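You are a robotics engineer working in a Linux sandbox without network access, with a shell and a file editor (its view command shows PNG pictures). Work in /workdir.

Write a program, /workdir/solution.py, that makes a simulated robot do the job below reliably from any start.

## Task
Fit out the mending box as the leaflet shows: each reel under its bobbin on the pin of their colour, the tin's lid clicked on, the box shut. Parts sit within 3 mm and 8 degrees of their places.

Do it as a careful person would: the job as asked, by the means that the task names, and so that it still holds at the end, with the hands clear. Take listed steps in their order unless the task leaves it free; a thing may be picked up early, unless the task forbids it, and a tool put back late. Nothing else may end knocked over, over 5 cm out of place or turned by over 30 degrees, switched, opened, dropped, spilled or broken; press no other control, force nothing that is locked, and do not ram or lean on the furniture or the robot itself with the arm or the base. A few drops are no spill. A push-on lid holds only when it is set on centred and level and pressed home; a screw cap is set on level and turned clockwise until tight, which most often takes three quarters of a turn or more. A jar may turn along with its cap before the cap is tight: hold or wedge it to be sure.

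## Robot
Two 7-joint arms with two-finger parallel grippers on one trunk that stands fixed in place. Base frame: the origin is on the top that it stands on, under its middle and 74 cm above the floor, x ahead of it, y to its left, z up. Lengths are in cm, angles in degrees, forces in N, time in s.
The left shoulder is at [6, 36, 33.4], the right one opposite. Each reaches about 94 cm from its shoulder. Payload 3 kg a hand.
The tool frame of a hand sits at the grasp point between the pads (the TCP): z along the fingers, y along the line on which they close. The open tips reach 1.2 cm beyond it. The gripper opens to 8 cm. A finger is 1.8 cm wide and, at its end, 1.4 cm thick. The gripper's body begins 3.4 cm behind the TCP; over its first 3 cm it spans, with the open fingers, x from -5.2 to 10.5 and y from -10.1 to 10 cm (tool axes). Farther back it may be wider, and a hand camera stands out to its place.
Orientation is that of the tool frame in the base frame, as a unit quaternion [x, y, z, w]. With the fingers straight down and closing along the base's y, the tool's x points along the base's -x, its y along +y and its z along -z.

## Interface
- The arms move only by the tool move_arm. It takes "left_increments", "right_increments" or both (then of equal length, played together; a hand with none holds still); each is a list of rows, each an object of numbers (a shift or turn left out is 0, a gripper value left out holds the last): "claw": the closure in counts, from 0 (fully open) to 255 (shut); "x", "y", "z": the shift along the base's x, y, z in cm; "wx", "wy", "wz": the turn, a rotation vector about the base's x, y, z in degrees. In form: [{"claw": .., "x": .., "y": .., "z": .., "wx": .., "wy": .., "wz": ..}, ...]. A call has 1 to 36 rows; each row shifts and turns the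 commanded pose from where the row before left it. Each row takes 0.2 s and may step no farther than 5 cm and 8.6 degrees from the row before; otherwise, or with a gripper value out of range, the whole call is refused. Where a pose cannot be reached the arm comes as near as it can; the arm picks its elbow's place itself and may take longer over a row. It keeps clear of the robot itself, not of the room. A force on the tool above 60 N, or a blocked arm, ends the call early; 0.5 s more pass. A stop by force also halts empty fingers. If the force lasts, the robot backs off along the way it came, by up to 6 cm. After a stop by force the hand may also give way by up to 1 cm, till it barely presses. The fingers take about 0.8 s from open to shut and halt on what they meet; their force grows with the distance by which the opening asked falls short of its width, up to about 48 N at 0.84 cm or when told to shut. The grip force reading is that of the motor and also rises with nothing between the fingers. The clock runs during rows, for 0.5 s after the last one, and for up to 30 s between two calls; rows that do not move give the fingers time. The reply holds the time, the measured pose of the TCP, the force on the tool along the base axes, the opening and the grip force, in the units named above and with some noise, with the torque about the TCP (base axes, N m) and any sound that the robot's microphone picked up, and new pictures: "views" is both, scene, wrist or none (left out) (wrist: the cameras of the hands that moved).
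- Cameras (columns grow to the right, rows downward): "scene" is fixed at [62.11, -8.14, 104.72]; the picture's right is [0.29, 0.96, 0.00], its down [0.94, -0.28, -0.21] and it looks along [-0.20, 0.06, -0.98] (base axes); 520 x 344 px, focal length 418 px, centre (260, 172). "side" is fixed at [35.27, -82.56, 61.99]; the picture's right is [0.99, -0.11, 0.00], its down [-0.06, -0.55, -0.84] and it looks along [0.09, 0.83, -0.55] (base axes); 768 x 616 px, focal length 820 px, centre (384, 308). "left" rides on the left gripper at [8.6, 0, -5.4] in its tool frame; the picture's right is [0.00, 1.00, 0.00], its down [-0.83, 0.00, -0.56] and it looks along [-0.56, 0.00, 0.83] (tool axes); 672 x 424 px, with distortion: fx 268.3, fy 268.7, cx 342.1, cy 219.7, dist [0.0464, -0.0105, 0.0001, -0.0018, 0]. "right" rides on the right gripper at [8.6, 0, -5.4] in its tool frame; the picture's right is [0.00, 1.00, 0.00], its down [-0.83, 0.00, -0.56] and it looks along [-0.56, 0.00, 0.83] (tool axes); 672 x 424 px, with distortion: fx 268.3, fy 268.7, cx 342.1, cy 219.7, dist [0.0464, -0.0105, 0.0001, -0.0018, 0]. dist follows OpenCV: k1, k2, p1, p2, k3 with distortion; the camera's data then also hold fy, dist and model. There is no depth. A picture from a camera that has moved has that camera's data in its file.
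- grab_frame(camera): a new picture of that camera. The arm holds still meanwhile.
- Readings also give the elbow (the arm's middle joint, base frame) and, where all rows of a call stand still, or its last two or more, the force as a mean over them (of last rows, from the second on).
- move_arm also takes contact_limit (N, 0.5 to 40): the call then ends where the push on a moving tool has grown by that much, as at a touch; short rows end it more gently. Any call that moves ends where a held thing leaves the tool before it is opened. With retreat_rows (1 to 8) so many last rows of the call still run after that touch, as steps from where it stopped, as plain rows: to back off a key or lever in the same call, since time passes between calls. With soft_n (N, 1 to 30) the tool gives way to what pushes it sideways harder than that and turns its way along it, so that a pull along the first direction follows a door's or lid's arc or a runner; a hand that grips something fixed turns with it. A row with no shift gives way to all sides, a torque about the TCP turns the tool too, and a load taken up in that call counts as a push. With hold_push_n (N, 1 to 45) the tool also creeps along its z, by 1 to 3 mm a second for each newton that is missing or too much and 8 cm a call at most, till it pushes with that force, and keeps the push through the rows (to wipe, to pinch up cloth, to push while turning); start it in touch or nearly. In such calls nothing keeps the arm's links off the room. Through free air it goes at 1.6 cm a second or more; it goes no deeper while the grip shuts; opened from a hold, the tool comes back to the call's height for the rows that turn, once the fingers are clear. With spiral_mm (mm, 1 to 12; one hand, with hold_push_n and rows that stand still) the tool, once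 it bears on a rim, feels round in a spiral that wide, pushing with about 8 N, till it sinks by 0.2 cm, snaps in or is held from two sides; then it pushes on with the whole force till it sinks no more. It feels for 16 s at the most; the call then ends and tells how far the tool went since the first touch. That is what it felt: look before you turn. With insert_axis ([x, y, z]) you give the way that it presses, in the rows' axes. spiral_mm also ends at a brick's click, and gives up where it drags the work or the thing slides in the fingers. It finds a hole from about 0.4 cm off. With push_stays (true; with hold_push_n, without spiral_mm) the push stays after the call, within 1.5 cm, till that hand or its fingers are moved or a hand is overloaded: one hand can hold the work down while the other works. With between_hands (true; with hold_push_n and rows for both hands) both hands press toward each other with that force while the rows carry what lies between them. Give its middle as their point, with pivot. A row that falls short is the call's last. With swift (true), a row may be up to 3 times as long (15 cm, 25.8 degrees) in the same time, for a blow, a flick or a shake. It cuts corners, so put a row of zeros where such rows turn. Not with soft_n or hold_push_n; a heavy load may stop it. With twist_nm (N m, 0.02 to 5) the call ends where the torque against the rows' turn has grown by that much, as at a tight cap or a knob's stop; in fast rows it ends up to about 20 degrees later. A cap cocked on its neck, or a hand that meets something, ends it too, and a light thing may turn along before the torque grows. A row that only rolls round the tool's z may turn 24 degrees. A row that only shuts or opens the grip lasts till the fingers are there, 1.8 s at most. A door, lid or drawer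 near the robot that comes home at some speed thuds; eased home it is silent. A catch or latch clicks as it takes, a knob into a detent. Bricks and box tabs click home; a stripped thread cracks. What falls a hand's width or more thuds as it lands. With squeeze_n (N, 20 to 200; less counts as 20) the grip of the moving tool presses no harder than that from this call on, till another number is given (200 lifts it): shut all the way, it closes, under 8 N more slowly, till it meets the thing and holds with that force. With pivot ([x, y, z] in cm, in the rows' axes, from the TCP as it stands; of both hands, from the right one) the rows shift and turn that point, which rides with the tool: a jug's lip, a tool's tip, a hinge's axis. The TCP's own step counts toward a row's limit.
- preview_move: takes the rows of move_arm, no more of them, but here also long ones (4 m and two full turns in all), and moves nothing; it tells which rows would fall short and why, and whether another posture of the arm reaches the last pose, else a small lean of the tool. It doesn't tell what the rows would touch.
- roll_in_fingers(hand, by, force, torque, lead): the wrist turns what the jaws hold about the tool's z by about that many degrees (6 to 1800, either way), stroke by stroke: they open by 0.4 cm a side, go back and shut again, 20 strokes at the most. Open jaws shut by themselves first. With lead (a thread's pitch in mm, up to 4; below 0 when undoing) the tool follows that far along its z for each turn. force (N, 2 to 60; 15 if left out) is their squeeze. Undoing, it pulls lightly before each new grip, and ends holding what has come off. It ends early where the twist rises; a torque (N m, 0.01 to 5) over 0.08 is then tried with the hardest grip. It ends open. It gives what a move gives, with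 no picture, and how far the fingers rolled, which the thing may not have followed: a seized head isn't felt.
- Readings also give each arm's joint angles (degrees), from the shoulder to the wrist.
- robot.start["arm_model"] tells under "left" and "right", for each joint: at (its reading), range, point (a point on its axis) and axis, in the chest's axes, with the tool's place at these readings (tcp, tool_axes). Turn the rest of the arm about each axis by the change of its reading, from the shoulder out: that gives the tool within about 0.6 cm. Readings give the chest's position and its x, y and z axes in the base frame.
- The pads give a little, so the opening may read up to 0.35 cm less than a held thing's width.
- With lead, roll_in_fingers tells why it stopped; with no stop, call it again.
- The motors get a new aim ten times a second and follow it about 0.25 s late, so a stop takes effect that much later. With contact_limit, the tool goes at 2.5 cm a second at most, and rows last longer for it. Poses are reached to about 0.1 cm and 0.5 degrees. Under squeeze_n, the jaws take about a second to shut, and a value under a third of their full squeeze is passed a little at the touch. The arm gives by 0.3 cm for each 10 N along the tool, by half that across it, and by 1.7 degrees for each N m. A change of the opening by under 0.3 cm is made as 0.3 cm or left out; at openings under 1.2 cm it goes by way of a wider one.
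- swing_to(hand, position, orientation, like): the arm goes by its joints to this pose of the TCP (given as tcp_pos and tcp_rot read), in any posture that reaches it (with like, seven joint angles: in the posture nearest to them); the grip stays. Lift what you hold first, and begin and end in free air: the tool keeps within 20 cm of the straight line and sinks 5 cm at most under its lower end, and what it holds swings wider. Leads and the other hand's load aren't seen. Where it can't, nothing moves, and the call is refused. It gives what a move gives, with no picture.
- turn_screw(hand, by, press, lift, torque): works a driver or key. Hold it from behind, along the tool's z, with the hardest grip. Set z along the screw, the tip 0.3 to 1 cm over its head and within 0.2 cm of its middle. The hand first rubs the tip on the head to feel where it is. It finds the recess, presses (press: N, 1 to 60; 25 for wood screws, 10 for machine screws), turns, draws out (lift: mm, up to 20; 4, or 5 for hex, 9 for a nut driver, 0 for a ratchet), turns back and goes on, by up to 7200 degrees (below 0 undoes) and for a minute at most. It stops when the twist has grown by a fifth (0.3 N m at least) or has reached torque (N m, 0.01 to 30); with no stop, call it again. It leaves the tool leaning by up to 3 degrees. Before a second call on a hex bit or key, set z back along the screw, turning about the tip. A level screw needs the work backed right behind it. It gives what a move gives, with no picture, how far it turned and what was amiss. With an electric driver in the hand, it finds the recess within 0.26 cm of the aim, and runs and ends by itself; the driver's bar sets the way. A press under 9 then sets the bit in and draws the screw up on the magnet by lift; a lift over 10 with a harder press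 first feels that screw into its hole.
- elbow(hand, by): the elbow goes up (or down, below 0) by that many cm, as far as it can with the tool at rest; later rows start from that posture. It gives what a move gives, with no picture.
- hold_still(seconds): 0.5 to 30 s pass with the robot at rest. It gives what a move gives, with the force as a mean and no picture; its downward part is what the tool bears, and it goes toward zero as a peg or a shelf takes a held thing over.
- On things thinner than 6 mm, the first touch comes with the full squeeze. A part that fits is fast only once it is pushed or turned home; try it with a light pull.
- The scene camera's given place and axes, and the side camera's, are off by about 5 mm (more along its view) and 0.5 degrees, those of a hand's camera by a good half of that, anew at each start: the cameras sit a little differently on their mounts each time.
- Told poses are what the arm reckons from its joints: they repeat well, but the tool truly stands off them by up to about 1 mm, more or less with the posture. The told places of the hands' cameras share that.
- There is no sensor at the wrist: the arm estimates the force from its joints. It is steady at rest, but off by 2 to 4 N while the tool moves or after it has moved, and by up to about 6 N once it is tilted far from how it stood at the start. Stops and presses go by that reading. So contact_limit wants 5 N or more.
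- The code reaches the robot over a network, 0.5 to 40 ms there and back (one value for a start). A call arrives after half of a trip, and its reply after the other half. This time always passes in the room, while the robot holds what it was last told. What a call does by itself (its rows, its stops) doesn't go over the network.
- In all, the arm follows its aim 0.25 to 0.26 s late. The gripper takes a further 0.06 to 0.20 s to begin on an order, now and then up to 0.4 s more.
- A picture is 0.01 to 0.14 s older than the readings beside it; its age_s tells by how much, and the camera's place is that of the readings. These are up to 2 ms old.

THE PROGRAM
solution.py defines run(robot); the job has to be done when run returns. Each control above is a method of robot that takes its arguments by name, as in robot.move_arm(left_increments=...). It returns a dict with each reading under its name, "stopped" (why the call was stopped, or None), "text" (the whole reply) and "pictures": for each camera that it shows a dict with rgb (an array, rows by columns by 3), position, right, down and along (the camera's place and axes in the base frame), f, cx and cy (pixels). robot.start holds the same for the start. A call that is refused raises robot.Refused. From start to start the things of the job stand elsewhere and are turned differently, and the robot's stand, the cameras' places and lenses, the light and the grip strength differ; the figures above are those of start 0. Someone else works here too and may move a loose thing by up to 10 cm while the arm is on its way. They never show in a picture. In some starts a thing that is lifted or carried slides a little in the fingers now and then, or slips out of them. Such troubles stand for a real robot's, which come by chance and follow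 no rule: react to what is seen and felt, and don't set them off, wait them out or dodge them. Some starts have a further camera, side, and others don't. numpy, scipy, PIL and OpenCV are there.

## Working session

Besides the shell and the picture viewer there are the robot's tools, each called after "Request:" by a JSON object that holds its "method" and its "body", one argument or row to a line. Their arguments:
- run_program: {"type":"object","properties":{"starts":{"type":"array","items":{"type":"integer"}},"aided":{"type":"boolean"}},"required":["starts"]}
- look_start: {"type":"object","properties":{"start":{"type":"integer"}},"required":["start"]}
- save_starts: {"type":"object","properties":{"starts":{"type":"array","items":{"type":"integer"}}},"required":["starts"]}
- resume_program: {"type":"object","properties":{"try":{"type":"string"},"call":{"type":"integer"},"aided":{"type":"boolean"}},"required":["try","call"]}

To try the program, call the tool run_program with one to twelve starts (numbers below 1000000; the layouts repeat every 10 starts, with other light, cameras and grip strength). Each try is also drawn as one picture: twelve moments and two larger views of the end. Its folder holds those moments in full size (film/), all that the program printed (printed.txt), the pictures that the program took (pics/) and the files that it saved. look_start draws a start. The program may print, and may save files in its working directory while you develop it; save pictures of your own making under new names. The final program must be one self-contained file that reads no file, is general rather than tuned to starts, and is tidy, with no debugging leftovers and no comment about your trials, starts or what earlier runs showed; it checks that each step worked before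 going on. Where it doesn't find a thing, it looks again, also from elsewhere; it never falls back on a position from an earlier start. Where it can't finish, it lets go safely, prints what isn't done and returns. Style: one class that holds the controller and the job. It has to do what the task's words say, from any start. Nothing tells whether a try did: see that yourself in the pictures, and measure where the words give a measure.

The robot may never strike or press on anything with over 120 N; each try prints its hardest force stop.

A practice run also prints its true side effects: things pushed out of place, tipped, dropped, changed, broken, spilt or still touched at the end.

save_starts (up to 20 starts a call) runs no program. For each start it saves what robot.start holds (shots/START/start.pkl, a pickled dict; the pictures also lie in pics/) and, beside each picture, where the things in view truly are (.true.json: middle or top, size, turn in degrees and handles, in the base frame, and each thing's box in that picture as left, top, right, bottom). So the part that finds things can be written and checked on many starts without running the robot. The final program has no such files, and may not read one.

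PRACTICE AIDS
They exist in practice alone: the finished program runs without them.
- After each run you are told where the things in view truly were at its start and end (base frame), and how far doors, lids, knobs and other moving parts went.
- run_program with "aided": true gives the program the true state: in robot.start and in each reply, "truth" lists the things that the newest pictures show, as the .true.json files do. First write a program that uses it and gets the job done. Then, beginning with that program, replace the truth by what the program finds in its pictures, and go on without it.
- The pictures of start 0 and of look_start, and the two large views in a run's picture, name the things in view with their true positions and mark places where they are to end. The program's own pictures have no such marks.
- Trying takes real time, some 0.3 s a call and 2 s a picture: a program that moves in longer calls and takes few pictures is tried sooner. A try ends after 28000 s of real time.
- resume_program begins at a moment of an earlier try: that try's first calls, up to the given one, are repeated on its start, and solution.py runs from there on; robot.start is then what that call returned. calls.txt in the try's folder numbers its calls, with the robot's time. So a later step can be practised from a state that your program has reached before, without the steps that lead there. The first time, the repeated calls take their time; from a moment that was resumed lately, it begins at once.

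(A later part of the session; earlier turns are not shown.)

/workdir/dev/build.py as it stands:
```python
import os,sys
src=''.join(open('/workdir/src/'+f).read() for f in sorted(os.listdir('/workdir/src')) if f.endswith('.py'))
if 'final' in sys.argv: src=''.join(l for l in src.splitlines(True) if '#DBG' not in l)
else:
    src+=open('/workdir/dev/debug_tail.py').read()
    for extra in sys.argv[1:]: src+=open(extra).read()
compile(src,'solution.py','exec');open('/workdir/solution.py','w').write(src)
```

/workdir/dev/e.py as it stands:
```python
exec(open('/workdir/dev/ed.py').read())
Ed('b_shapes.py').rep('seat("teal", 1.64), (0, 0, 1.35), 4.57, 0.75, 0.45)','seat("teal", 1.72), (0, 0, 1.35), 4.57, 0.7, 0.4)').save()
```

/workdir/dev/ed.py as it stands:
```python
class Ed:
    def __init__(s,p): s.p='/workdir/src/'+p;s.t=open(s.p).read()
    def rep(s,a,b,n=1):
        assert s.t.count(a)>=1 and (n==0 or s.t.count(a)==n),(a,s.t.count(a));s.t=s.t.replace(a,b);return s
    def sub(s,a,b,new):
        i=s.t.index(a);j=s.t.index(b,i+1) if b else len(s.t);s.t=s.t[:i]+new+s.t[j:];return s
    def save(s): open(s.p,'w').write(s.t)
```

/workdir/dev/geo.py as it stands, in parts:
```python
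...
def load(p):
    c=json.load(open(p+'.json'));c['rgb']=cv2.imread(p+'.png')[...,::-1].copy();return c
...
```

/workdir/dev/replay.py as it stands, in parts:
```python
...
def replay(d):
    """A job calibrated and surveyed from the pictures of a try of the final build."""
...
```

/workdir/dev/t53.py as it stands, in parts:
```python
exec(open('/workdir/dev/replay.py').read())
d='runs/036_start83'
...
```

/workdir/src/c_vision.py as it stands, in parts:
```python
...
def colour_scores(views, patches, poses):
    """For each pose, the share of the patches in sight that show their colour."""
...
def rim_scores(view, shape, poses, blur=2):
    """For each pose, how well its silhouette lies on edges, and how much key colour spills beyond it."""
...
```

```bash
cd /workdir; cat dev/replay.py; cat src/d_job.py | sed -n 1,330p
```

```text
exec(open('/workdir/dev/lib.py').read())
def replay(d):
    """A job calibrated and surveyed from the pictures of a try of the final build."""
    fs=[f[:-4] for f in sorted(glob.glob(d+'/pics/*_left.png'))];sc=[f[:-4] for f in sorted(glob.glob(d+'/pics/*_scene.png'))]
    st=pickle.load(open('/workdir/shots/0/start.pkl','rb'))
    class R:
        start=st;n=0
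        def grab_frame(s,camera):
            if camera=='scene': return dict(pictures=dict(scene=pic(sc[-1])))
            s.n+=1;return dict(pictures=dict(left=pic(fs[s.n-1])))
    r=R();j=MendingBox(r);j.travel=j.move=j.park_right_arm=lambda *a,**k:None
    if fs[0].endswith('000_left'): r.n=1
    j.get_bearings();j.survey();j.T={t.name:t for t in j.things}
    def view(i,width=8):
        r.n=[int(f.split('/')[-1][:3]) for f in fs].index(i);j.reply['left_gripper_width']=width;return j.look()
    j.at=view
    return j
keep=note=lambda *a:None
# --------------------------------------------------------------------- job

SURE = 0.3
ATTEMPTS = 6
MAT_MIDDLE, MAT_HALF = np.array([0.6, -5.9]), np.array([38.6, 16.1])
LEVEL = np.array([1, 1, 0.1, 0, 0, 5])
STILL = 0.03 * LEVEL


class MendingBox:
    """Drives the left arm through the leaflet's steps; the right arm keeps out of the way."""

    def __init__(self, robot):
        self.robot = robot
        self.reply = robot.start
        self.hand = self.aim = self.read_pose("left")
        self.told_mount = inverse(self.hand) @ camera_pose(robot.start["pictures"]["left"])
        self.mount, self.gains = self.told_mount, np.ones(3)
        self.shoulders = {side: np.array(robot.start["arm_model"][side]["point"][0][:2]) for side in ("left", "right")}
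        self.things = kit()
        self.box = self.mat = self.view = None
        self.room, self.feet = [], []
        self.held = self.in_hand = None
        self.clicked = False

    # ---- the arm

    def read_pose(self, side):
        pose = frame(*self.reply[f"{side}_tcp_pos"])
        pose[:3, :3] = Rotation.from_quat(self.reply[f"{side}_tcp_rot"]).as_matrix()
        return pose @ FINGERS_DOWN

    @property
    def width(self):
        return self.reply["left_gripper_width"]

    def bearing(self, pose):
        """The hand's yaw at this place with its last joint in the middle of its range."""
        way = pose[:2, 3] - self.shoulders["left"]
        return np.degrees(np.arctan2(way[1], way[0])) + np.mean(self.robot.start["arm_model"]["left"]["range"][6])

    def wrist_turn(self, pose):
        return wrap(yaw_of(pose) - self.bearing(pose))

    def path(self, start, end, step):
        """Poses along a straight line, eased at both ends, turning the way that the wrist allows."""
        ends = []
        for pose in (start, end):
            yaw = self.bearing(pose) + self.wrist_turn(pose)
            ends.append(np.r_[pose[:3, 3], yaw, rotation_vector(frame(yaw=-yaw) @ pose)])
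        change = ends[1] - ends[0]
        rows = max(np.linalg.norm(change[:3]) / step, (abs(change[3]) + np.linalg.norm(change[4:])) / 8.4)
        pace = np.ones(max(1, int(np.ceil(rows))))
        if step > 1 and rows > 0.5:
            pace = np.r_[0.5, pace[1:], 0.5]
        states = ends[0] + np.outer(np.cumsum(pace) / pace.sum(), change)
        return [frame(*state[:4], lean=state[4:]) for state in states]

    @staticmethod
    def rows_along(poses):
        steps = [np.r_[b[:3, 3] - a[:3, 3], rotation_vector(b @ inverse(a))] for a, b in zip(poses, poses[1:])]
        return [dict(zip(("x", "y", "z", "wx", "wy", "wz"), map(float, step))) for step in steps]

    def play(self, rows, **options):
        """Run rows on the left arm; tells whether they ran to their end without a touch."""
        for first in range(0, len(rows), 36):
            self.reply = self.robot.move_arm(left_increments=rows[first:first + 36], **options)
            self.hand = self.read_pose("left")
            self.clicked |= any(sound in str(self.reply.get("heard")) for sound in ("snap", "click"))
            note(self, options)  #DBG
            stopped = self.reply["stopped"] or ""
            if stopped:
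                self.aim = self.hand
            empty = self.held and self.width < 0.4 * min(self.held.width, self.held.shape.height)
            if empty or self.held and "left the tool" in stopped:
                self.held.pose = frame(*self.hand[:2, 3], self.mat[2, 3])
                self.held.lost, self.held = True, None
                raise RuntimeError("it slipped out of the fingers")
            if stopped and "contact_limit" not in options:
                raise RuntimeError(f"the arm was stopped: {stopped}")
            if stopped:
                return False
        return True

    @staticmethod
    def claw(width):
        return int(round(255 * (1 - np.clip(width / 8, 0, 1))))

    def follow(self, poses, opening=None, **options):
        """Go through the poses; `opening` is a row's number and the width that the fingers take from there on."""
        rows = self.rows_along([self.aim] + poses)
        if opening:
            rows[opening[0]]["claw"] = self.claw(opening[1])
        self.aim = poses[-1]
        return self.play(rows, **options)

    def move(self, pose, step=3.5, **options):
        return self.follow(self.path(self.aim, pose, step), **options)

    def settle(self, pose, within, size):
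        """Take out what the arm falls short of a nearby pose in free air, for a thing of this half size."""
        for _ in range(3):
            turn = np.radians(np.linalg.norm(rotation_vector(pose @ inverse(self.hand))))
            log("    settle", (inverse(pose) @ self.hand)[:3, 3], rotation_vector(inverse(pose) @ self.hand))  #DBG
            if max(np.linalg.norm((pose - self.hand)[:3, 3] * [1, 1, 0.5]), turn * size) < within:
                break
            self.aim = self.hand
            self.move(pose, 1.0)
        self.aim = self.hand

    def open_to(self, width):
        self.play([{"claw": self.claw(width)}, {"z": 0.0}])

    def grip(self, force):
        self.play([{"claw": 255}, {"z": 0.0}, {"z": 0.0}], squeeze_n=force)

    def carried_points(self):
        points = [PALM_POINTS, finger_points(self.width)]
        if self.held:
            points.append(carry(self.in_hand, self.held.shape.edges[:, :3]))
        return np.vstack(points)

    def cruising_height(self, pose):
        """The height at which a hand turned like this, and its load, clear everything on the mat."""
        return max(map(top_of, self.blocks(but=self.held))) + 0.8 - (self.carried_points() @ pose[2, :3]).min()

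    def above(self, pose):
        return raised(pose, max(0, self.cruising_height(pose) - pose[2, 3]))

    def travel(self, *stops, width=None):
        """Rise, and pass over the things to above the last stop, giving the leaflet a wide berth."""
        corner = self.above(self.aim)
        poses = self.path(self.aim, corner, 1.5) if corner[2, 3] > self.aim[2, 3] + 0.1 else []
        opening, points = width and (len(poses), width), self.carried_points()[::3]
        for stop in stops:
            stop = self.above(stop)
            for pose in self.path(corner, stop, 3.0)[:-1]:
                depth = 0.5 - distance_to(carry(pose, points), self.room[:1]).min()
                poses.append(frame(*(-1.15 * max(depth, 0) * self.mat[:3, 1])) @ pose)
            poses.append(stop)
            corner = stop
        poses = [p for a, b in zip([self.aim] + poses, poses)
                 for p in (self.path(a, b, 3) if np.linalg.norm(b[:3, 3] - a[:3, 3]) > 4.5 else [b])]
        self.follow(poses + poses[-1:], opening)
        self.aim = self.hand

    def lower(self, pose):
        """Shift to over a pose and feel the way down to it between the pads; tells whether that way was free."""
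        way = UP - pose[2, 1] * pose[:3, 1]
        over = frame(*(way / way[2] * (self.aim[2, 3] - pose[2, 3]))) @ pose
        return self.follow(self.path(self.aim, over, 1) + self.path(over, pose, 0.5), contact_limit=10)

    def within_reach(self, pose):
        poses = self.path(self.aim, self.above(pose), 3.0)
        rows = self.rows_along([self.aim, *poses[2:-1:3], poses[-1], pose])
        return "fall short" not in self.robot.preview_move(left_increments=rows)["text"]

    def move_right(self, pose, width):
        """Take the right hand straight to a pose and then set its fingers; gives their opening."""
        start = self.read_pose("right")
        change = np.r_[(pose - start)[:3, 3], rotation_vector(pose @ inverse(start))]
        count = int(max(np.linalg.norm(change[:3]) / 3, np.linalg.norm(change[3:]) / 7)) + 5
        rows = self.rows_along([nudged(start, share * change) for share in np.linspace(0, 1, min(count, 33))])
        self.reply = self.robot.move_arm(right_increments=rows)
        log("  right", (self.read_pose("right") - pose)[:3, 3], rotation_vector(self.read_pose("right") @ inverse(pose)), self.reply["right_joint angles"], self.reply["right_gripper_width"], self.reply["right_ft_force"], self.reply["stopped"])  #DBG
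        self.reply = self.robot.move_arm(right_increments=[{"claw": self.claw(width)}, {"z": 0.0}])
        return self.reply["right_gripper_width"]

    def park_right_arm(self):
        self.move_right(frame(*(self.shoulders["right"] + [39, -12]), 34, -30), 8)

    # ---- looking

    def look(self):
        """A picture from the hand's camera, which also gives the hand's pose more finely."""
        self.reply = {**self.reply, **self.robot.grab_frame(camera="left")}
        picture = self.reply["pictures"]["left"]
        self.hand = camera_pose(picture) @ inverse(self.told_mount)
        fingers = blocks_at(self.hand, finger_blocks(self.width))
        self.view = make_view(picture, self.hand @ self.mount, fingers, self.gains)
        self.view.hand = self.hand
        keep(self, self.view)  #DBG
        return self.view

    def pose_of(self, thing):
        if thing is self.held:
            return self.hand @ self.in_hand
        return self.box @ thing.home if thing.done else thing.pose

    def blocks(self, but=None, box=True):
        """The space taken by all that has been found."""
        blocks = self.feet + (blocks_at(self.box, BOX.blocks) if box else [])
        for thing in self.things:
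            if thing is not but and not thing.lost:
                blocks += blocks_at(self.pose_of(thing), thing.shape.blocks)
        return blocks

    def ground(self):
        """The box's floor, the mat and the table."""
        return (blocks_at(self.box, [brick(0, 0, -5, 0, 12.8, 8.3)])
                + blocks_at(self.mat, [brick(*MAT_MIDDLE, -5, 0, *MAT_HALF), brick(0, 0, -9, -0.6, 99, 99)]))

    def find_box(self, view, near, radius, height, enough=0.25):
        rests = [frame(z=near[2], yaw=yaw) for yaw in range(0, 360, 4)]
        sightings = search(view, BOX, rests, near, radius, self.blocks(box=False), height, count=2)
        log("box", sightings[:1])  #DBG
        if sightings and sightings[0].score > enough:
            self.box = sightings[0].pose
            return True
        return False

    def track_box(self, views):
        """Bring the box's pose up to date; tells whether the views show the box.

        Past its own lid, so little of it shows that its pose can only be confirmed.
        """
        blocks, glimpse = self.blocks(box=False), self.held and self.held.shape is BOX_LID
        sighting = judge(views, BOX, fit(views, BOX, self.box, STILL if glimpse else LEVEL, blocks), blocks)
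        if sighting.edges < 0.45 and not glimpse:
            pose = fit(views, BOX, home_in(views[0], BOX, self.box, blocks).pose, LEVEL, blocks)
            sighting = clearest(sighting, judge(views, BOX, pose, blocks))
        log("  track box", sighting.seen, [sighting], self.box)  #DBG
        if sighting.edges > 0.35:
            self.box = sighting.pose
            return True
        if glimpse:
            return sighting.edges > 0.15 or sighting.seen < 80
        return any(self.find_box(view, self.box[:3, 3], 14, 0.1) for view in views)

    def look_down(self, place, height, turn):
        """A view from so high above a place on the mat, with the wrist turned so far from its middle."""
        place = self.mat @ frame(*carry(inverse(self.mat), place[:3, 3])[:2].clip([-27, -24], [42, 5]), height)
        self.travel(frame(*place[:3, 3], self.bearing(place) + turn), width=8)
        return self.look()

    def look_round(self, place, height=13):
        turns = sorted((-135, -45, 45, 135), reverse=bool(self.wrist_turn(self.aim) > 0))
        return [self.look_down(place, height, turn) for turn in turns]

    def first_views(self):
        """Views of the table from the scene camera, and then from the raised hand too."""
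        for y in (None, -10, 10):
            if y is not None:
                self.move(frame(52, y, 34, -30))
                yield self.look()
            picture = self.robot.grab_frame(camera="scene")["pictures"]["scene"]
            yield make_view(picture, camera_pose(picture))

    def get_bearings(self):
        self.park_right_arm()
        for view in self.first_views():
            if self.find_box(view, np.array([45.0, 0, 1]), 55, 0.1, 0.1):
                first = self.box
                self.lay_out_room(first)
                if self.calibrate() or self.calibrate():
                    moved = np.abs(carry(self.box - first, BOX.edges[:, :3])).max() > 3
                    return self.lay_out_room(raised(first, (self.box - first)[2, 3]) if moved else self.box)
        raise RuntimeError("the box was not found")

    def lay_out_room(self, box):
        """The mat's frame, and what the hand has to keep clear of: the leaflet and the robot's feet."""
        self.mat = box @ frame(z=BOX_FOOT)
        leaflet = blocks_at(self.mat @ frame(-3, 12, lean=(-29, 0, 0)), [brick(0, 10, -5, 33, 32, 10)])
        self.room = leaflet + [drum(0, 0, 0, 60, 9), drum(*self.shoulders["right"], 0, 45, 10)]

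    def inside_mat(self, points):
        """How far the points lie inside the mat's wooden border."""
        return (MAT_HALF - abs(carry(inverse(self.mat), points)[..., :2] - MAT_MIDDLE)).min(-1)

    def calibrate(self):
        """Find the camera's colour cast and how it sits on the hand, from views of the box and the fingers.

        Tells whether the views agree.
        """
        views, traces, pads, linings = [], [], [], []
        for turn, height in ((50, 20.5), (120, 13.5), (35, 11.5), (-50, 13.5), (-130, 11.5)):
            view = self.look_down(self.box @ frame(0, -1), height, turn)
            if not self.find_box(view, self.box[:3, 3], 14, *((0.5, 0.25) if views else (1.2, 0.15))):
                if not views:
                    return False
                continue
            pose = fit([view], BOX, self.box, (1, 1, 1, 1, 1, 1))
            views.append(view)
            traces.append(trace(view, outline(view, BOX, pose), pose, 1.5))
            pads.append(self.trace_pads(view))
            floor = grid(span(10, 0.25), span(1, 0.5), [0])
            floor = carry(pose, floor[in_sight(view, BOX, pose, floor, [])])
            linings += list(pixel_values(view.image, project(view, floor)))
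            if linings:
                self.gains = LINING / np.median(linings, axis=0).clip(30)

        def errors(values):
            mount = nudged(self.told_mount, values[:6])
            box = nudged(self.box, np.r_[values[6:9], 0, 0, values[9]])
            wobbles = values[10:].reshape(-1, 6)
            parts = []
            for view, traced, pad, wobble in zip(views, traces, pads, wobbles):
                parts += [misses(view, traced, box, nudged(view.hand, wobble) @ mount),
                          misses(view, pad, np.eye(4), mount)]
            parts = np.concatenate(parts)
            softened = parts / (1 + (parts / 0.3) ** 2) ** 0.25
            return np.r_[softened, (wobbles * [30, 30, 30, 12, 12, 12]).ravel(), values[:6]]

        values = least_squares(errors, np.zeros(10 + 6 * len(views))).x
        log("calibration", len(views), np.percentile(abs(errors(values)), [50, 85, 95]), abs(values[10:]).max(), abs(values[:6]).max())  #DBG
        if sum(len(pad.points) > 0.85 * len(PAD_LINES) for pad in pads) < 2 or len(views) < 3:
            return False
        if np.percentile(abs(errors(values)), 90) > 0.7 or abs(values[10:]).max() > 0.25:
            return False
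        self.mount = nudged(self.told_mount, values[:6])
        self.box = nudged(self.box, np.r_[values[6:9], 0, 0, values[9]])
        log("mount", values[:6].round(3).tolist(), "wobble", abs(values[10:].reshape(-1, 6)).max(0).round(3).tolist(), self.box[:3, 3], yaw_of(self.box), [len(p.points) for p in pads])  #DBG
        return True

    @staticmethod
    def trace_pads(view):
        """The lines of the open fingers' pads in a view, wherever the camera sits on its mount."""
        pose = view.hand
        for reach, step, blur in ((1.6, 0.1, 2), (0.2, 0.04, 1)):
            poses = pose @ nudged_all(np.eye(4), grid(*[span(reach, step)] * 3, [0], [0], [0]), np.zeros(3))
            pose = poses[edge_scores(view, PAD_LINES, poses, blur).argmax()]
        pads = Record(edges=PAD_LINES, blocks=[], middle=np.zeros(3))
        return trace(view, PAD_LINES, fit([changed(view, blocks=[])], pads, pose, (1, 1, 1, 0, 0, 0)), 1.5)

    def rests(self, thing, yaws=range(0, 180, 5)):
        """The ways in which a thing may stand on the mat."""
        return [frame(z=self.mat[2, 3], yaw=yaw_of(self.mat) + yaw) for yaw in (yaws if thing.shape.symmetry else [0])]

    def mat_border(self):
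        """The wood round the mat, whose edges are not those of a divider."""
```

```bash
cd /workdir; cat > dev/t60.py <<'E'
exec(open('/workdir/dev/replay.py').read())
import resource,tracemalloc,functools
def rss(): return resource.getrusage(resource.RUSAGE_SELF).ru_maxrss/1024
print('base',rss())
tracemalloc.start()
peaks={}
def wrapf(n):
    f=globals()[n]
    def g(*a,**k):
        cur=tracemalloc.get_traced_memory()[0];tracemalloc.reset_peak();r=f(*a,**k);p=tracemalloc.get_traced_memory()[1]
        peaks[n]=max(peaks.get(n,(0,0)),(round((p-cur)/1e6),round(cur/1e6)));return r
    globals()[n]=g
for n in ('edge_scores','make_view','distance_to','in_sight'): wrapf(n)
t=time.time();j=replay(sys.argv[1]);print(time.time()-t,'peak',rss(),peaks,[t.name for t in j.things if t.lost])
E
python3 dev/t60.py runs/038_start100; cat src/c_vision.py
```

```text
base 101.09765625
64.39110207557678 peak 723.08984375 {'make_view': (33, 79), 'distance_to': (6, 71), 'in_sight': (0, 95), 'edge_scores': (306, 97)} []
# ------------------------------------------------------------------ vision

def camera_pose(picture):
    left, _, right = np.linalg.svd(np.array([picture[k] for k in ("right", "down", "along")], float).T)
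    pose = frame(*picture["position"])
    pose[:3, :3] = left @ right
    return pose


def make_view(picture, pose, blocks=(), gains=1):
    """A picture with its camera, its colour names, its edge directions and what stands before it."""
    image = np.asarray(picture["rgb"], np.float32)
    smooth = cv2.GaussianBlur(image, (0, 0), 0.7)
    hue, saturation, value = cv2.split(cv2.cvtColor(np.float32(gains * smooth / 255), cv2.COLOR_RGB2HSV))
    names = np.zeros(hue.shape, np.int32)
    ground, tint = (cv2.medianBlur(np.uint8(255 * plane.clip(0, 1)), 101) / 255 for plane in (value, saturation))
    shaded, greyer = value < 0.72 * ground, saturation < tint - 0.15
    distinct = {"shade": shaded, "steel": (value > 0.04 + 1.2 * ground) | greyer & ~shaded}
    for name, (h0, h1, s0, s1, darkest) in COLOURS.items():
        lit = distinct.get(name, value >= darkest)
        names += BIT[name] * (((hue - h0) % 360 <= h1 - h0) & (saturation >= s0) & (saturation <= s1) & lit)
    gx, gy = cv2.Scharr(smooth, -1, 1, 0) / 32, cv2.Scharr(smooth, -1, 0, 1) / 32
    xx, xy, yy = (gx * gx).sum(2), (gx * gy).sum(2), (gy * gy).sum(2)
    grain = max(9.0, 6 * float(np.percentile(xx + yy, 30)))
    level = cv2.dilate(xx + yy, np.ones((3, 3), np.uint8)) + grain
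    return Record(image=image, names=names, lines={0: np.dstack([xx - yy, 2 * xy]) / level[..., None]},
                  grain=np.sqrt(grain), pose=pose, blocks=list(blocks), depth=np.full((1, 1), np.inf),
                  focal=np.array([picture["f"], picture.get("fy", picture["f"])], float),
                  centre=np.array([picture["cx"], picture["cy"]], float),
                  dist=np.array(picture.get("dist", np.zeros(5)), float))


def project(view, points, pose=None):
    pose = view.pose if pose is None else pose
    local = (points - pose[:3, 3]) @ pose[:3, :3]
    depth = np.maximum(local[..., 2], 0.05)
    x, y = np.clip(local[..., 0] / depth, -3, 3), np.clip(local[..., 1] / depth, -3, 3)
    k1, k2, p1, p2, k3 = view.dist
    r2 = np.minimum(x * x + y * y, 4)
    gain = 1 + r2 * (k1 + r2 * (k2 + r2 * k3))
    bent = [x * gain + 2 * p1 * x * y + p2 * (r2 + 2 * x * x), y * gain + p1 * (r2 + 2 * y * y) + 2 * p2 * x * y]
    return np.stack(bent, -1) * view.focal + view.centre


def rays(view, pixels):
    lens = np.array([[view.focal[0], 0, view.centre[0]], [0, view.focal[1], view.centre[1]], [0, 0, 1]])
    flat = cv2.undistortPoints(np.array(pixels, float).reshape(-1, 1, 2), lens, view.dist)[:, 0]
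    return unit(np.c_[flat, np.ones(len(flat))]) @ view.pose[:3, :3].T


def on_level(view, pixels, z):
    """Where the pixels' rays meet the level z."""
    ways = rays(view, pixels)
    return view.pose[:3, 3] + ways * (z - view.pose[2, 3]) / np.minimum(ways[:, 2:], -1e-3)


def with_depth(view, blocks):
    """The view with, for every third pixel, the distance to the first of the blocks."""
    rows, columns = (np.arange(0, size, 3) for size in view.names.shape)
    eye = view.pose[:3, 3]
    depth = 100 * free_way(eye, eye + 100 * rays(view, grid(rows, columns)[:, ::-1]), view.blocks + blocks, 0)
    return changed(view, depth=depth.reshape(len(rows), -1))


def in_picture(view, pixels, rim=4):
    rows, columns = view.names.shape
    return np.all((pixels > rim) & (pixels < [columns - 1 - rim, rows - 1 - rim]), axis=-1)


def pixel_values(image, pixels):
    whole = np.rint(pixels).astype(int)
    return image[whole[..., 1].clip(0, image.shape[0] - 1), whole[..., 0].clip(0, image.shape[1] - 1)]


def in_sight(view, shape, pose, points, blocks):
    """Which of a shape's own points are in the picture with nothing before them."""
    eye, world = view.pose[:3, 3], carry(pose, points)
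    free = (free_way(carry(inverse(pose), eye), points, shape.blocks, -0.09),
            free_way(eye, world, view.blocks, -0.1), free_way(eye, world, blocks, 0.03))
    return in_picture(view, project(view, world)) & (np.min(free, axis=0) == 1)


def outline(view, shape, pose, blocks=()):
    """The edge rows of a shape that the view shows."""
    rows = shape.edges
    sight = unit(carry(inverse(pose), view.pose[:3, 3]) - rows[:, :3])
    one, other = (sight * rows[:, 6:9]).sum(1) > 0, (sight * rows[:, 9:12]).sum(1) > 0
    rows = rows[np.where(rows[:, 12] > 0, one | other, one ^ other) & (abs((sight * rows[:, 3:6]).sum(1)) < 0.97)]
    return rows[in_sight(view, shape, pose, rows[:, :3], blocks)]


def dim_edges_of(view, known):
    """The view with the edges of the known things, given as shapes and poses, counting for less."""
    weights = np.ones(view.names.shape, np.float32)
    for shape, pose in known:
        rows = outline(view, shape, pose)
        ends = project(view, carry(pose, rows[:, None, :3] + [[-0.3], [0.3]] * rows[:, None, 3:6]))
        cv2.polylines(weights, list(np.int32(ends.round())), False, 0.45, 4)
    return changed(view, lines={0: view.lines[0] * weights[..., None]})


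def carry_all(poses, points):
    return points @ poses[:, :3, :3].transpose(0, 2, 1) + poses[:, None, :3, 3]


def edge_pixels(view, rows, poses):
    """The pixels of edge rows under each of the poses, and the edges' directions there."""
    pixels = project(view, carry_all(poses, rows[:, :3]))
    return pixels, unit(project(view, carry_all(poses, rows[:, :3] + 0.01 * rows[:, 3:6])) - pixels)


def agreement(view, pixels, way, blur):
    """From -1 to 1, how clearly the picture has an edge along `way` at each pixel."""
    if blur not in view.lines:
        view.lines[blur] = cv2.GaussianBlur(view.lines[0], (0, 0), blur)
    lines = pixel_values(view.lines[blur], pixels) * in_picture(view, pixels, 1)[..., None]
    return lines[..., 0] * (way[..., 1] ** 2 - way[..., 0] ** 2) - lines[..., 1] * 2 * way[..., 0] * way[..., 1]


def edge_scores(view, rows, poses, blur=0):
    """For each pose, how well the rows lie on the picture's edges; all directions count alike."""
    if len(rows) == 0:
        return np.zeros(len(poses))
    parallel = (abs(rows[:, 3:6] @ rows[:, 3:6].T) > 0.9).sum(1)
    return np.average(agreement(view, *edge_pixels(view, rows, poses), blur), axis=1, weights=1 / (parallel + 10))


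def colour_scores(views, patches, poses):
    """For each pose, the share of the patches in sight that show their colour."""
    points = carry_all(poses, patches[:, :3])
    normals = patches[:, 3:6] @ poses[:, :3, :3].transpose(0, 2, 1)
    telling = (patches[:, 6] != BIT["steel"]) | (normals[..., 2] > 0.6)
    right = seen = turned_to = 0
    for view in views:
        pixels, sight = project(view, points), view.pose[:3, 3] - points
        distance = np.linalg.norm(sight, axis=2)
        facing = np.clip((sight * normals).sum(2) / distance - 0.05, 0, 0.4) * telling
        weight = facing * in_picture(view, pixels, 0) * (distance < pixel_values(view.depth, pixels / 3))
        right += (weight * (pixel_values(view.names, pixels) & patches[:, 6].astype(int) > 0)).sum(1)
        seen, turned_to = seen + weight.sum(1), turned_to + facing.sum(1)
    return right / np.maximum(seen, 0.6 / np.sqrt(len(views)) * turned_to + 1e-6)


def trace(view, rows, pose, reach):
    """For each edge row the picture's edge within `reach` pixels: model points, pixels and normals."""
    if len(rows) == 0:
        return Record(points=np.zeros((0, 3)), pixels=np.zeros((0, 2)), normals=np.zeros((0, 2)))
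    pixels, way = (part[0] for part in edge_pixels(view, rows, pose[None]))
    normals = way[:, ::-1] * [-1, 1]
    steps = span(reach + 1, 0.25)
    profile = 0
    for aside in (-1, 0, 1):
        at = np.float32((pixels + aside * way)[:, None] + steps[:, None] * normals[:, None])
        profile += cv2.remap(view.image, at[..., 0], at[..., 1], cv2.INTER_CUBIC, borderMode=cv2.BORDER_REPLICATE) / 3
    slope, steps = np.linalg.norm(profile[:, 6:] - profile[:, :-6], axis=2), steps[4:-4]
    before, here, after = slope[:, :-2], slope[:, 1:-1], slope[:, 2:]
    merit = np.sqrt(here) * np.exp(-(steps / reach) ** 2) * (here >= before) * (here > after) * (here > 2 * view.grain)
    best = np.arange(len(rows)), merit.argmax(1)
    offset = steps[best[1]] + 0.125 * (before - after)[best] / np.minimum((before - 2 * here + after)[best], -1e-6)
    found = merit[best] > 0
    return Record(points=rows[found, :3], pixels=(pixels + offset[:, None] * normals)[found], normals=normals[found])


def misses(view, traced, pose, camera=None):
    return ((project(view, carry(pose, traced.points), camera) - traced.pixels) * traced.normals).sum(1)


def fit(views, shape, pose, slack, blocks=(), axes=np.eye(3), reaches=(3, 2, 1.5)):
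    """Draw a shape's outline onto the pictures' edges.

    `slack` tells how far the pose is expected to shift along, and turn about, the given axes.
    """
    basis = np.kron(np.eye(2), axes) * slack
    basis = basis[:, np.asarray(slack) > 0]
    change = np.zeros(basis.shape[1])

    def posed(values):
        return nudged(pose, basis @ values, shape.middle)

    def errors(values, traces):
        trial = posed(values)
        return np.concatenate([misses(view, traced, trial) for view, traced in zip(views, traces)])

    for reach in reaches:
        now = posed(change)
        traces = [trace(view, outline(view, shape, now, blocks), now, reach) for view in views]
        for _ in range(3):
            error = errors(change, traces)
            slopes = np.array([errors(change + d, traces) - error for d in 1e-3 * np.eye(len(change))]) / 1e-3
            weighted = slopes / (1 + (4 * error / reach) ** 2)
            change = change - np.linalg.solve(weighted @ slopes.T + np.eye(len(change)), weighted @ error + change)
    return posed(change)


def judge(views, shape, pose, blocks=()):
    """A sighting: the pose, and from 0 to 1 how well its edges and colours agree with the pictures.

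    Reels and bobbins differ in nothing but their thread, so one of another colour gets no marks.
    """
    marks, weights, seen = [], [], 0
    wound = any(shape.key == BIT[colour] for colour in PINS)
    for view in views:
        rows = outline(view, shape, pose, blocks)
        patches = shape.patches[in_sight(view, shape, pose, shape.patches[:, :3], blocks)]
        thread = colour_scores([view], patches[patches[:, 6] == shape.key], pose[None])[0] if wound else 1
        marks.append([edge_scores(view, rows, pose[None])[0], colour_scores([view], patches, pose[None])[0], thread])
        weights.append((len(rows) / np.linalg.norm(view.pose[:3, 3] - pose[:3, 3])) ** 2 + 1e-9)
        seen += len(rows)
    edges, colours, thread = np.average(marks, axis=0, weights=weights)
    edges, colours = edges * min(1, seen / 20), colours * min(1, 2.5 * thread)
    return Record(pose=pose, edges=edges, colours=colours, score=max(edges, 0) * colours, seen=seen)


def clearest(*sightings):
    return max(sightings, key=lambda sighting: sighting.edges)


def best_of(views, shape, pose, poses, blur, blocks=()):
    """Of some poses near a given one, the one that fits the edges best."""
    scores = 0
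    for view in views:
        rows = outline(view, shape, pose, blocks)
        scores += len(rows) * edge_scores(view, rows[::1 + len(rows) // 150], poses, blur)
    return poses[scores.argmax()]


def home_in(view, shape, pose, blocks=(), height=0.1):
    """Refine the rough pose of a thing at rest whose height is known to within `height`."""
    middle = carry(pose, shape.middle)
    sight = middle - view.pose[:3, 3]
    pixel = np.linalg.norm(sight) / view.focal[0]
    turns = bool(shape.symmetry) or abs(pose[2, 2]) < 0.99
    degree = np.degrees(1 / shape.half.max())
    stages = [(max(0.6, 3 * pixel), 2 * pixel, 2), (2 * pixel, 0.7 * pixel, 0.7)]
    if shape.half[1] > 5:
        stages.insert(0, (2.5, 4 * pixel, 3))
    for reach, step, blur in stages:
        yaws = span(reach * degree, step * degree) if turns else [0]
        steps = grid(span(reach, step), span(reach, step), [0], [0], [0], yaws)
        pose = best_of([view], shape, pose, nudged_all(pose, steps, shape.middle), blur, blocks)
        if height > 0.15:
            steps = np.outer(span(height, 0.1), np.r_[sight / sight[2], 0, 0, 0])
            pose = best_of([view], shape, pose, nudged_all(pose, steps, shape.middle), blur, blocks)
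    return judge([view], shape, fit([view], shape, pose, (1, 1, height / 3, 0, 0, 10 * turns), blocks), blocks)


def search(view, shape, rests, near, radius, blocks=(), height=0.1, count=4):
    """Sightings of a shape within `radius` of `near`, best first.

    `rests` are the poses, on the vertical through the origin, in which it may lie.
    """
    pixels = np.argwhere(view.names[::2, ::2] & shape.key)[:, ::-1] * 2
    if len(pixels) == 0:
        return []
    poses, scores, seeds = [], [], {}
    for rest in rests:
        anchor = carry(rest, shape.anchor)
        level = round(anchor[2], 1)
        if level not in seeds:
            seeds[level] = seed_places(on_level(view, pixels, level)[:, :2], near[:2], radius + np.hypot(*anchor[:2]),
                                       0 if shape.symmetry else shape.half[0])
        trials = np.tile(rest, (len(seeds[level]), 1, 1))
        trials[:, :2, 3] += seeds[level] - anchor[:2]
        if len(trials):
            trials = trials[colour_scores([view], shape.patches[::5], trials) > 0.4]
        if len(trials):
            edges, spills = rim_scores(view, shape, trials)
            poses.append(trials)
            scores.append(colour_scores([view], shape.patches, trials) + 1.5 * edges - 0.3 * spills)
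    if not poses:
        return []
    poses, scores = np.vstack(poses), np.concatenate(scores)
    middles = carry_all(poses, shape.middle[None])[:, 0]
    leaders, sightings = np.argsort(-scores)[:3000], []
    poses, middles, scores = poses[leaders], middles[leaders], scores[leaders] - overlaps(shape, poses[leaders], blocks)
    while len(sightings) < count and scores.max() > 0.2:
        best = scores.argmax()
        sightings.append(home_in(view, shape, poses[best], blocks, height))
        scores[np.linalg.norm(middles - middles[best], axis=1) < 1.0] = 0
    return sorted(sightings, key=lambda sighting: -sighting.score)


def identify(views, shape, rests, near, radius, blocks):
    """The sightings from each view, checked against all the views and clear of the blocks, best first."""
    sightings = []
    for view in views:
        for sighting in search(view, shape, rests, near, radius, blocks, count=6):
            if sighting.score > 0.2:
                pose = fit(views, shape, sighting.pose, (1, 1, 0.03, 0, 0, 5 * bool(shape.symmetry)), blocks)
                gaps = distance_to(carry(pose, shape.edges[:, :3]), blocks)
                if gaps.min() > -0.25 and np.median(gaps) > 0.15:
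                    sightings.append(judge(views, shape, pose, blocks))
    return sorted(sightings, key=lambda sighting: -sighting.score)


def scatter(shape, poses, spread, dice):
    """The poses, each shifted and turned at random so that the shape's rim moves by about `spread`."""
    levers = np.sqrt((shape.half ** 2).sum() - shape.half ** 2)
    steps = dice.normal(0, spread, (len(poses), 6)) * dice.random((len(poses), 1))
    turns = np.degrees(steps[:, 3:] / levers) * [1, 1, bool(shape.symmetry)]
    return nudged_all(poses, np.c_[steps[:, :3], (poses[:, :3, :3] @ turns[..., None])[..., 0]], shape.middle)


def polish(views, shape, pose, blocks, spread=0.4):
    """Refine, in all six ways, a pose that may be off by about `spread`."""
    dice = np.random.default_rng(0)
    blocks = [block for block in blocks if distance_to(pose[:3, 3], [block]) < shape.half.max() + 7]
    for reach in np.geomspace(spread, 0.12, int(3 + 7 * spread)):
        poses = scatter(shape, np.tile(pose, (250, 1, 1)), reach, dice)
        pose = best_of(views, shape, pose, poses, min(round(0.5 + 4 * reach, 1), 4), blocks)
    if shape.symmetry:
        pose = best_of(views, shape, pose, pose @ [frame(x) for x in span(2, 0.05)], 0.7, blocks)
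    return judge(views, shape, fit(views, shape, pose, (0.3, 0.3, 0.3, 8, 8, 8), blocks), blocks)


def overlaps(shape, poses, blocks):
    """For each pose, how deep the shape lies in the blocks."""
    points = shape.edges[::1 + len(shape.edges) // 16, :3]
    core = min(*shape.half, 1.5) - distance_to(carry_all(poses, shape.middle[None]), blocks)
    return np.c_[-distance_to(carry_all(poses, points), blocks), core - 0.5].max(1).clip(0)


def drops(shape, poses, blocks, count):
    """For each pose, how far one side of the shape is from anything that it could rest on."""
    points = carry_all(poses, shape.edges[::1 + len(shape.edges) // count, :3])
    sides = (points - carry_all(poses, shape.middle[None])) @ radials(6).T > -0.6
    return np.where(sides, distance_to(points, blocks)[..., None], 9).min(1).max(1).clip(0, 3)


def poise(shape, pose, blocks):
    """Up to 1, how likely a pose is to last: a round shape seldom stands aslant, least of all with no prop."""
    if shape.symmetry or abs(wrap(tilt_of(pose), 90)) < 12:
        return 1
    points = carry(pose, shape.edges[:, :3])
    props = [block for block in blocks if top_of(block) > points[:, 2].min() + 0.35]
    return 0.7 if distance_to(points, props).min() > 0.25 else 0.87


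def colour_seeds(views, shape, near, turns, top):
    """Poses in the given turns, drawn at random where the views show the shape's key colour below the height `top`."""
    dice = np.random.default_rng(0)
    places, votes = near + grid(span(20, 0.5), span(20, 0.5), np.arange(0, top, 0.5)), 0
    for view in views:
        pixels, key = project(view, places), np.float32(view.names & shape.key > 0)
        clear = np.linalg.norm(places - view.pose[:3, 3], axis=1) < pixel_values(view.depth, pixels / 3)
        patchy = key * (2.2 - cv2.blur(key, (int(45 * shape.half[0]),) * 2)) - 0.6
        votes += pixel_values(patchy, pixels) * clear * in_picture(view, pixels)
    odds = (votes - 1).clip(0, 2) ** 2 + 1e-9
    poses = dice.choice(turns, 60000)
    poses[:, :3, 3] = dice.choice(places, len(poses), p=odds / odds.sum()) - poses[:, :3, :3] @ shape.anchor
    poses[:, :3, 3] += dice.uniform(-0.3, 0.3, (len(poses), 3))
    return poses


def straight_edges(views, level, blocks):
    """Straight edges above a level and outside the blocks, as pairs of ends, those that the views agree on first."""
    heights, found = level + grid(*[np.arange(0.2, 7.5, 0.15)] * 2), []
    for view in views:
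        segments = cv2.createLineSegmentDetector(cv2.LSD_REFINE_NONE).detect(np.uint8(view.image[..., 1]))[0]
        for ends in segments.reshape(-1, 2, 2):
            way, ways = ends[1] - ends[0], rays(view, ends)
            if np.hypot(*way) < 40 or ways[:, 2].max() > -0.4:
                continue
            if agreement(view, np.linspace(*ends, 12), unit(way), 0).mean() < 0.45:
                continue
            tips = view.pose[:3, 3] + ways * (heights - view.pose[2, 3])[..., None] / ways[:, 2:]
            points, scores = np.linspace(tips[:, 0], tips[:, 1], 10, axis=1), 0
            for other in views:
                pixels = project(other, points)
                scores += agreement(other, pixels, unit(pixels[:, -1:] - pixels[:, :1]), 0.7).mean(1).clip(0)
            best = points[scores.argmax()]
            if np.median(distance_to(best, blocks)) > 0.2:
                found.append((scores.max() * min(np.linalg.norm(best[-1] - best[0]), 8) ** 0.3, best[[0, -1]]))
    return [ends for _, ends in sorted(found, key=lambda each: -each[0])]


def edge_seeds(shape, edges):
    """Poses of a board that put one of its long edges on one of the given edges."""
    poses = [np.zeros((0, 4, 4))]
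    for a, b in edges:
        x, y, z = b - a
        line = frame(*(a + b) / 2, np.degrees(np.arctan2(y, x)), (0, -np.degrees(np.arctan2(z, np.hypot(x, y))), 0))
        play = max(shape.half[0] - np.linalg.norm(b - a) / 2, 0) + 0.5
        rolls = np.array([line @ frame(lean=(roll, 0, 0)) for roll in range(0, 360, 12)])
        slides = np.array([frame(*at) for at in grid(span(play, 0.5), [-0.2, 0.2], [-shape.height, 0])])
        poses.append((rolls[:, None] @ slides).reshape(-1, 4, 4))
    return np.vstack(poses)


def hunt(views, shape, poses, spread, blocks, solids, count=24):
    """Sightings from seed poses that are off by about `spread`: bred by colour and silhouette, judged by edges."""
    if len(poses) == 0:
        return []
    dice, blur = np.random.default_rng(0), max(round(2.8 * spread), 1.5)
    size = np.sqrt(shape.half.max())
    poses = poses[np.argsort(-colour_scores(views, shape.patches[::5], poses))[:12000]]
    for kept, share in ((300, 1), (150, 0.8), (60, 0.65), (40, 0.5), (count, 0)):
        edges, spills = np.mean([rim_scores(view, shape, poses, blur) for view in views], axis=0)
        scores = colour_scores(views, shape.patches, poses) + max(blur, 2) * edges - 0.4 * spills
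        scores -= 0.5 * overlaps(shape, poses, solids) + 0.2 * (drops(shape, poses, blocks, 30) - 0.8).clip(0)
        marks = np.c_[carry_all(poses, shape.middle[None])[:, 0] / size, 1.5 * poses[:, :3, 2],
                      size * poses[:, :3, 0] * bool(shape.symmetry)]
        leaders = []
        for _ in range(kept):
            leaders.append(scores.argmax())
            apart = marks - marks[leaders[-1]]
            scores -= (np.linalg.norm(apart, axis=1) < 1) + 0.03 * (np.linalg.norm(apart[:, :3], axis=1) < 1.5)
        poses = poses[leaders]
        if share:
            poses = np.vstack([poses, scatter(shape, np.repeat(poses, 4000 // kept, axis=0), share * spread, dice)])
    return [polish(views, shape, pose, blocks, 0.6 * spread) for pose in poses]


def likeliest(sightings, odds, shape, blocks, solids, detail):
    """The best sighting, marked down by its odds, if little shows of it, if it lies in the solids, or if it floats.

    `detail` is how much it counts that a sighting accounts for more edges than another.
    """
    poses = np.array([sighting.pose for sighting in sightings])
    marks = odds * (1.5 - 2 * overlaps(shape, poses, solids)).clip(0, 1)
    marks *= (1.25 - drops(shape, poses, blocks, 400) / (2 if shape.symmetry else 1)).clip(0.5, 1)
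    marks *= [poise(shape, pose, blocks) for pose in poses]
    marked = [changed(s, score=s.score * min(1, s.seen / 200) ** 0.5 * mark) for s, mark in zip(sightings, marks)]
    return max(marked, key=lambda sighting: sighting.score * sighting.seen ** detail)


def seed_places(points, near, radius, grow, step=0.35):
    """The nodes of a grid within `radius` of `near` that lie within `grow` of any of the points."""
    half = int((radius + grow) / step) + 1
    cells = np.rint((points - near) / step).astype(int)
    cells = cells[np.abs(cells).max(1) <= half] + half
    marks = np.zeros((2 * half + 1,) * 2, np.uint8)
    marks[cells[:, 0], cells[:, 1]] = 1
    marks = cv2.dilate(marks, cv2.getStructuringElement(cv2.MORPH_ELLIPSE, (2 * int(grow / step) + 3,) * 2))
    offsets = (np.argwhere(marks) - half) * step
    return near + offsets[np.linalg.norm(offsets, axis=1) <= radius]


def rim_scores(view, shape, poses, blur=2):
    """For each pose, how well its silhouette lies on edges, and how much key colour spills beyond it."""
    creases = shape.edges[shape.edges[:, 5] == 0, :3]
    pixels = project(view, carry_all(poses, creases[::1 + len(creases) // 90]))
    ways = radials(16)[:, :2]
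    rim = np.take_along_axis(pixels, (pixels @ ways.T).argmax(1)[..., None], axis=1)
    distance = np.linalg.norm(carry_all(poses, shape.middle[None]) - view.pose[:3, 3], axis=2)
    beyond = pixel_values(view.names, rim + 0.55 * view.focal[0] / distance[..., None] * ways)
    chords = np.roll(rim, 1, axis=1) - rim
    on_rim = rim + np.multiply.outer([0.2, 0.5, 0.8], chords)
    clear = distance < pixel_values(view.depth, on_rim / 3) + shape.half[0] / 3
    edges = agreement(view, on_rim, unit(chords), blur) * clear
    return (np.average(edges.mean(0), axis=1, weights=np.linalg.norm(chords, axis=2) + 1e-6),
            (beyond & shape.key > 0).mean(1))
```

```bash
cd /workdir; cat >> dev/t60.py <<'E'
pickle.dump([t.pose for t in j.things],open(sys.argv[2],'wb'))
E
sed -i 's/^tracemalloc.start()//' dev/t60.py
python3 dev/t60.py runs/038_start101 /tmp/a.pkl
python3 - <<'E'
exec(open('/workdir/dev/ed.py').read())
Ed('c_vision.py').rep('''def edge_scores(view''','''def in_batches(scores):
    """Have a scoring function work through its poses a few at a time, to spare memory."""
    def batched(seen, model, poses, *more):
        batches = np.array_split(poses, 1 + len(poses) // 300)
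        return np.concatenate([scores(seen, model, batch, *more) for batch in batches], axis=-1)
    return batched


@in_batches
def edge_scores(view''').rep('def colour_scores(','@in_batches\ndef colour_scores(').rep('def rim_scores(','@in_batches\ndef rim_scores(').save()
E
grep -n "edge_scores(\|colour_scores(\|rim_scores(" src/*.py | grep "=" | grep "blur=" ; python3 dev/build.py; python3 dev/t60.py runs/038_start101 /tmp/b.pkl; python3 -c "
import pickle,numpy as np
print(abs(np.array(pickle.load(open('/tmp/a.pkl','rb')))-np.array(pickle.load(open('/tmp/b.pkl','rb')))).max())"
```

```text
base 100.95703125
37.16565728187561 peak 672.765625 {'make_view': (0, 0), 'distance_to': (0, 0), 'in_sight': (0, 0), 'edge_scores': (0, 0)} []
src/c_vision.py:129:def edge_scores(view, rows, poses, blur=0):
src/c_vision.py:450:def rim_scores(view, shape, poses, blur=2):
base 100.9453125
34.086474895477295 peak 221.9609375 {'make_view': (0, 0), 'distance_to': (0, 0), 'in_sight': (0, 0), 'edge_scores': (0, 0)} []
0.0
```

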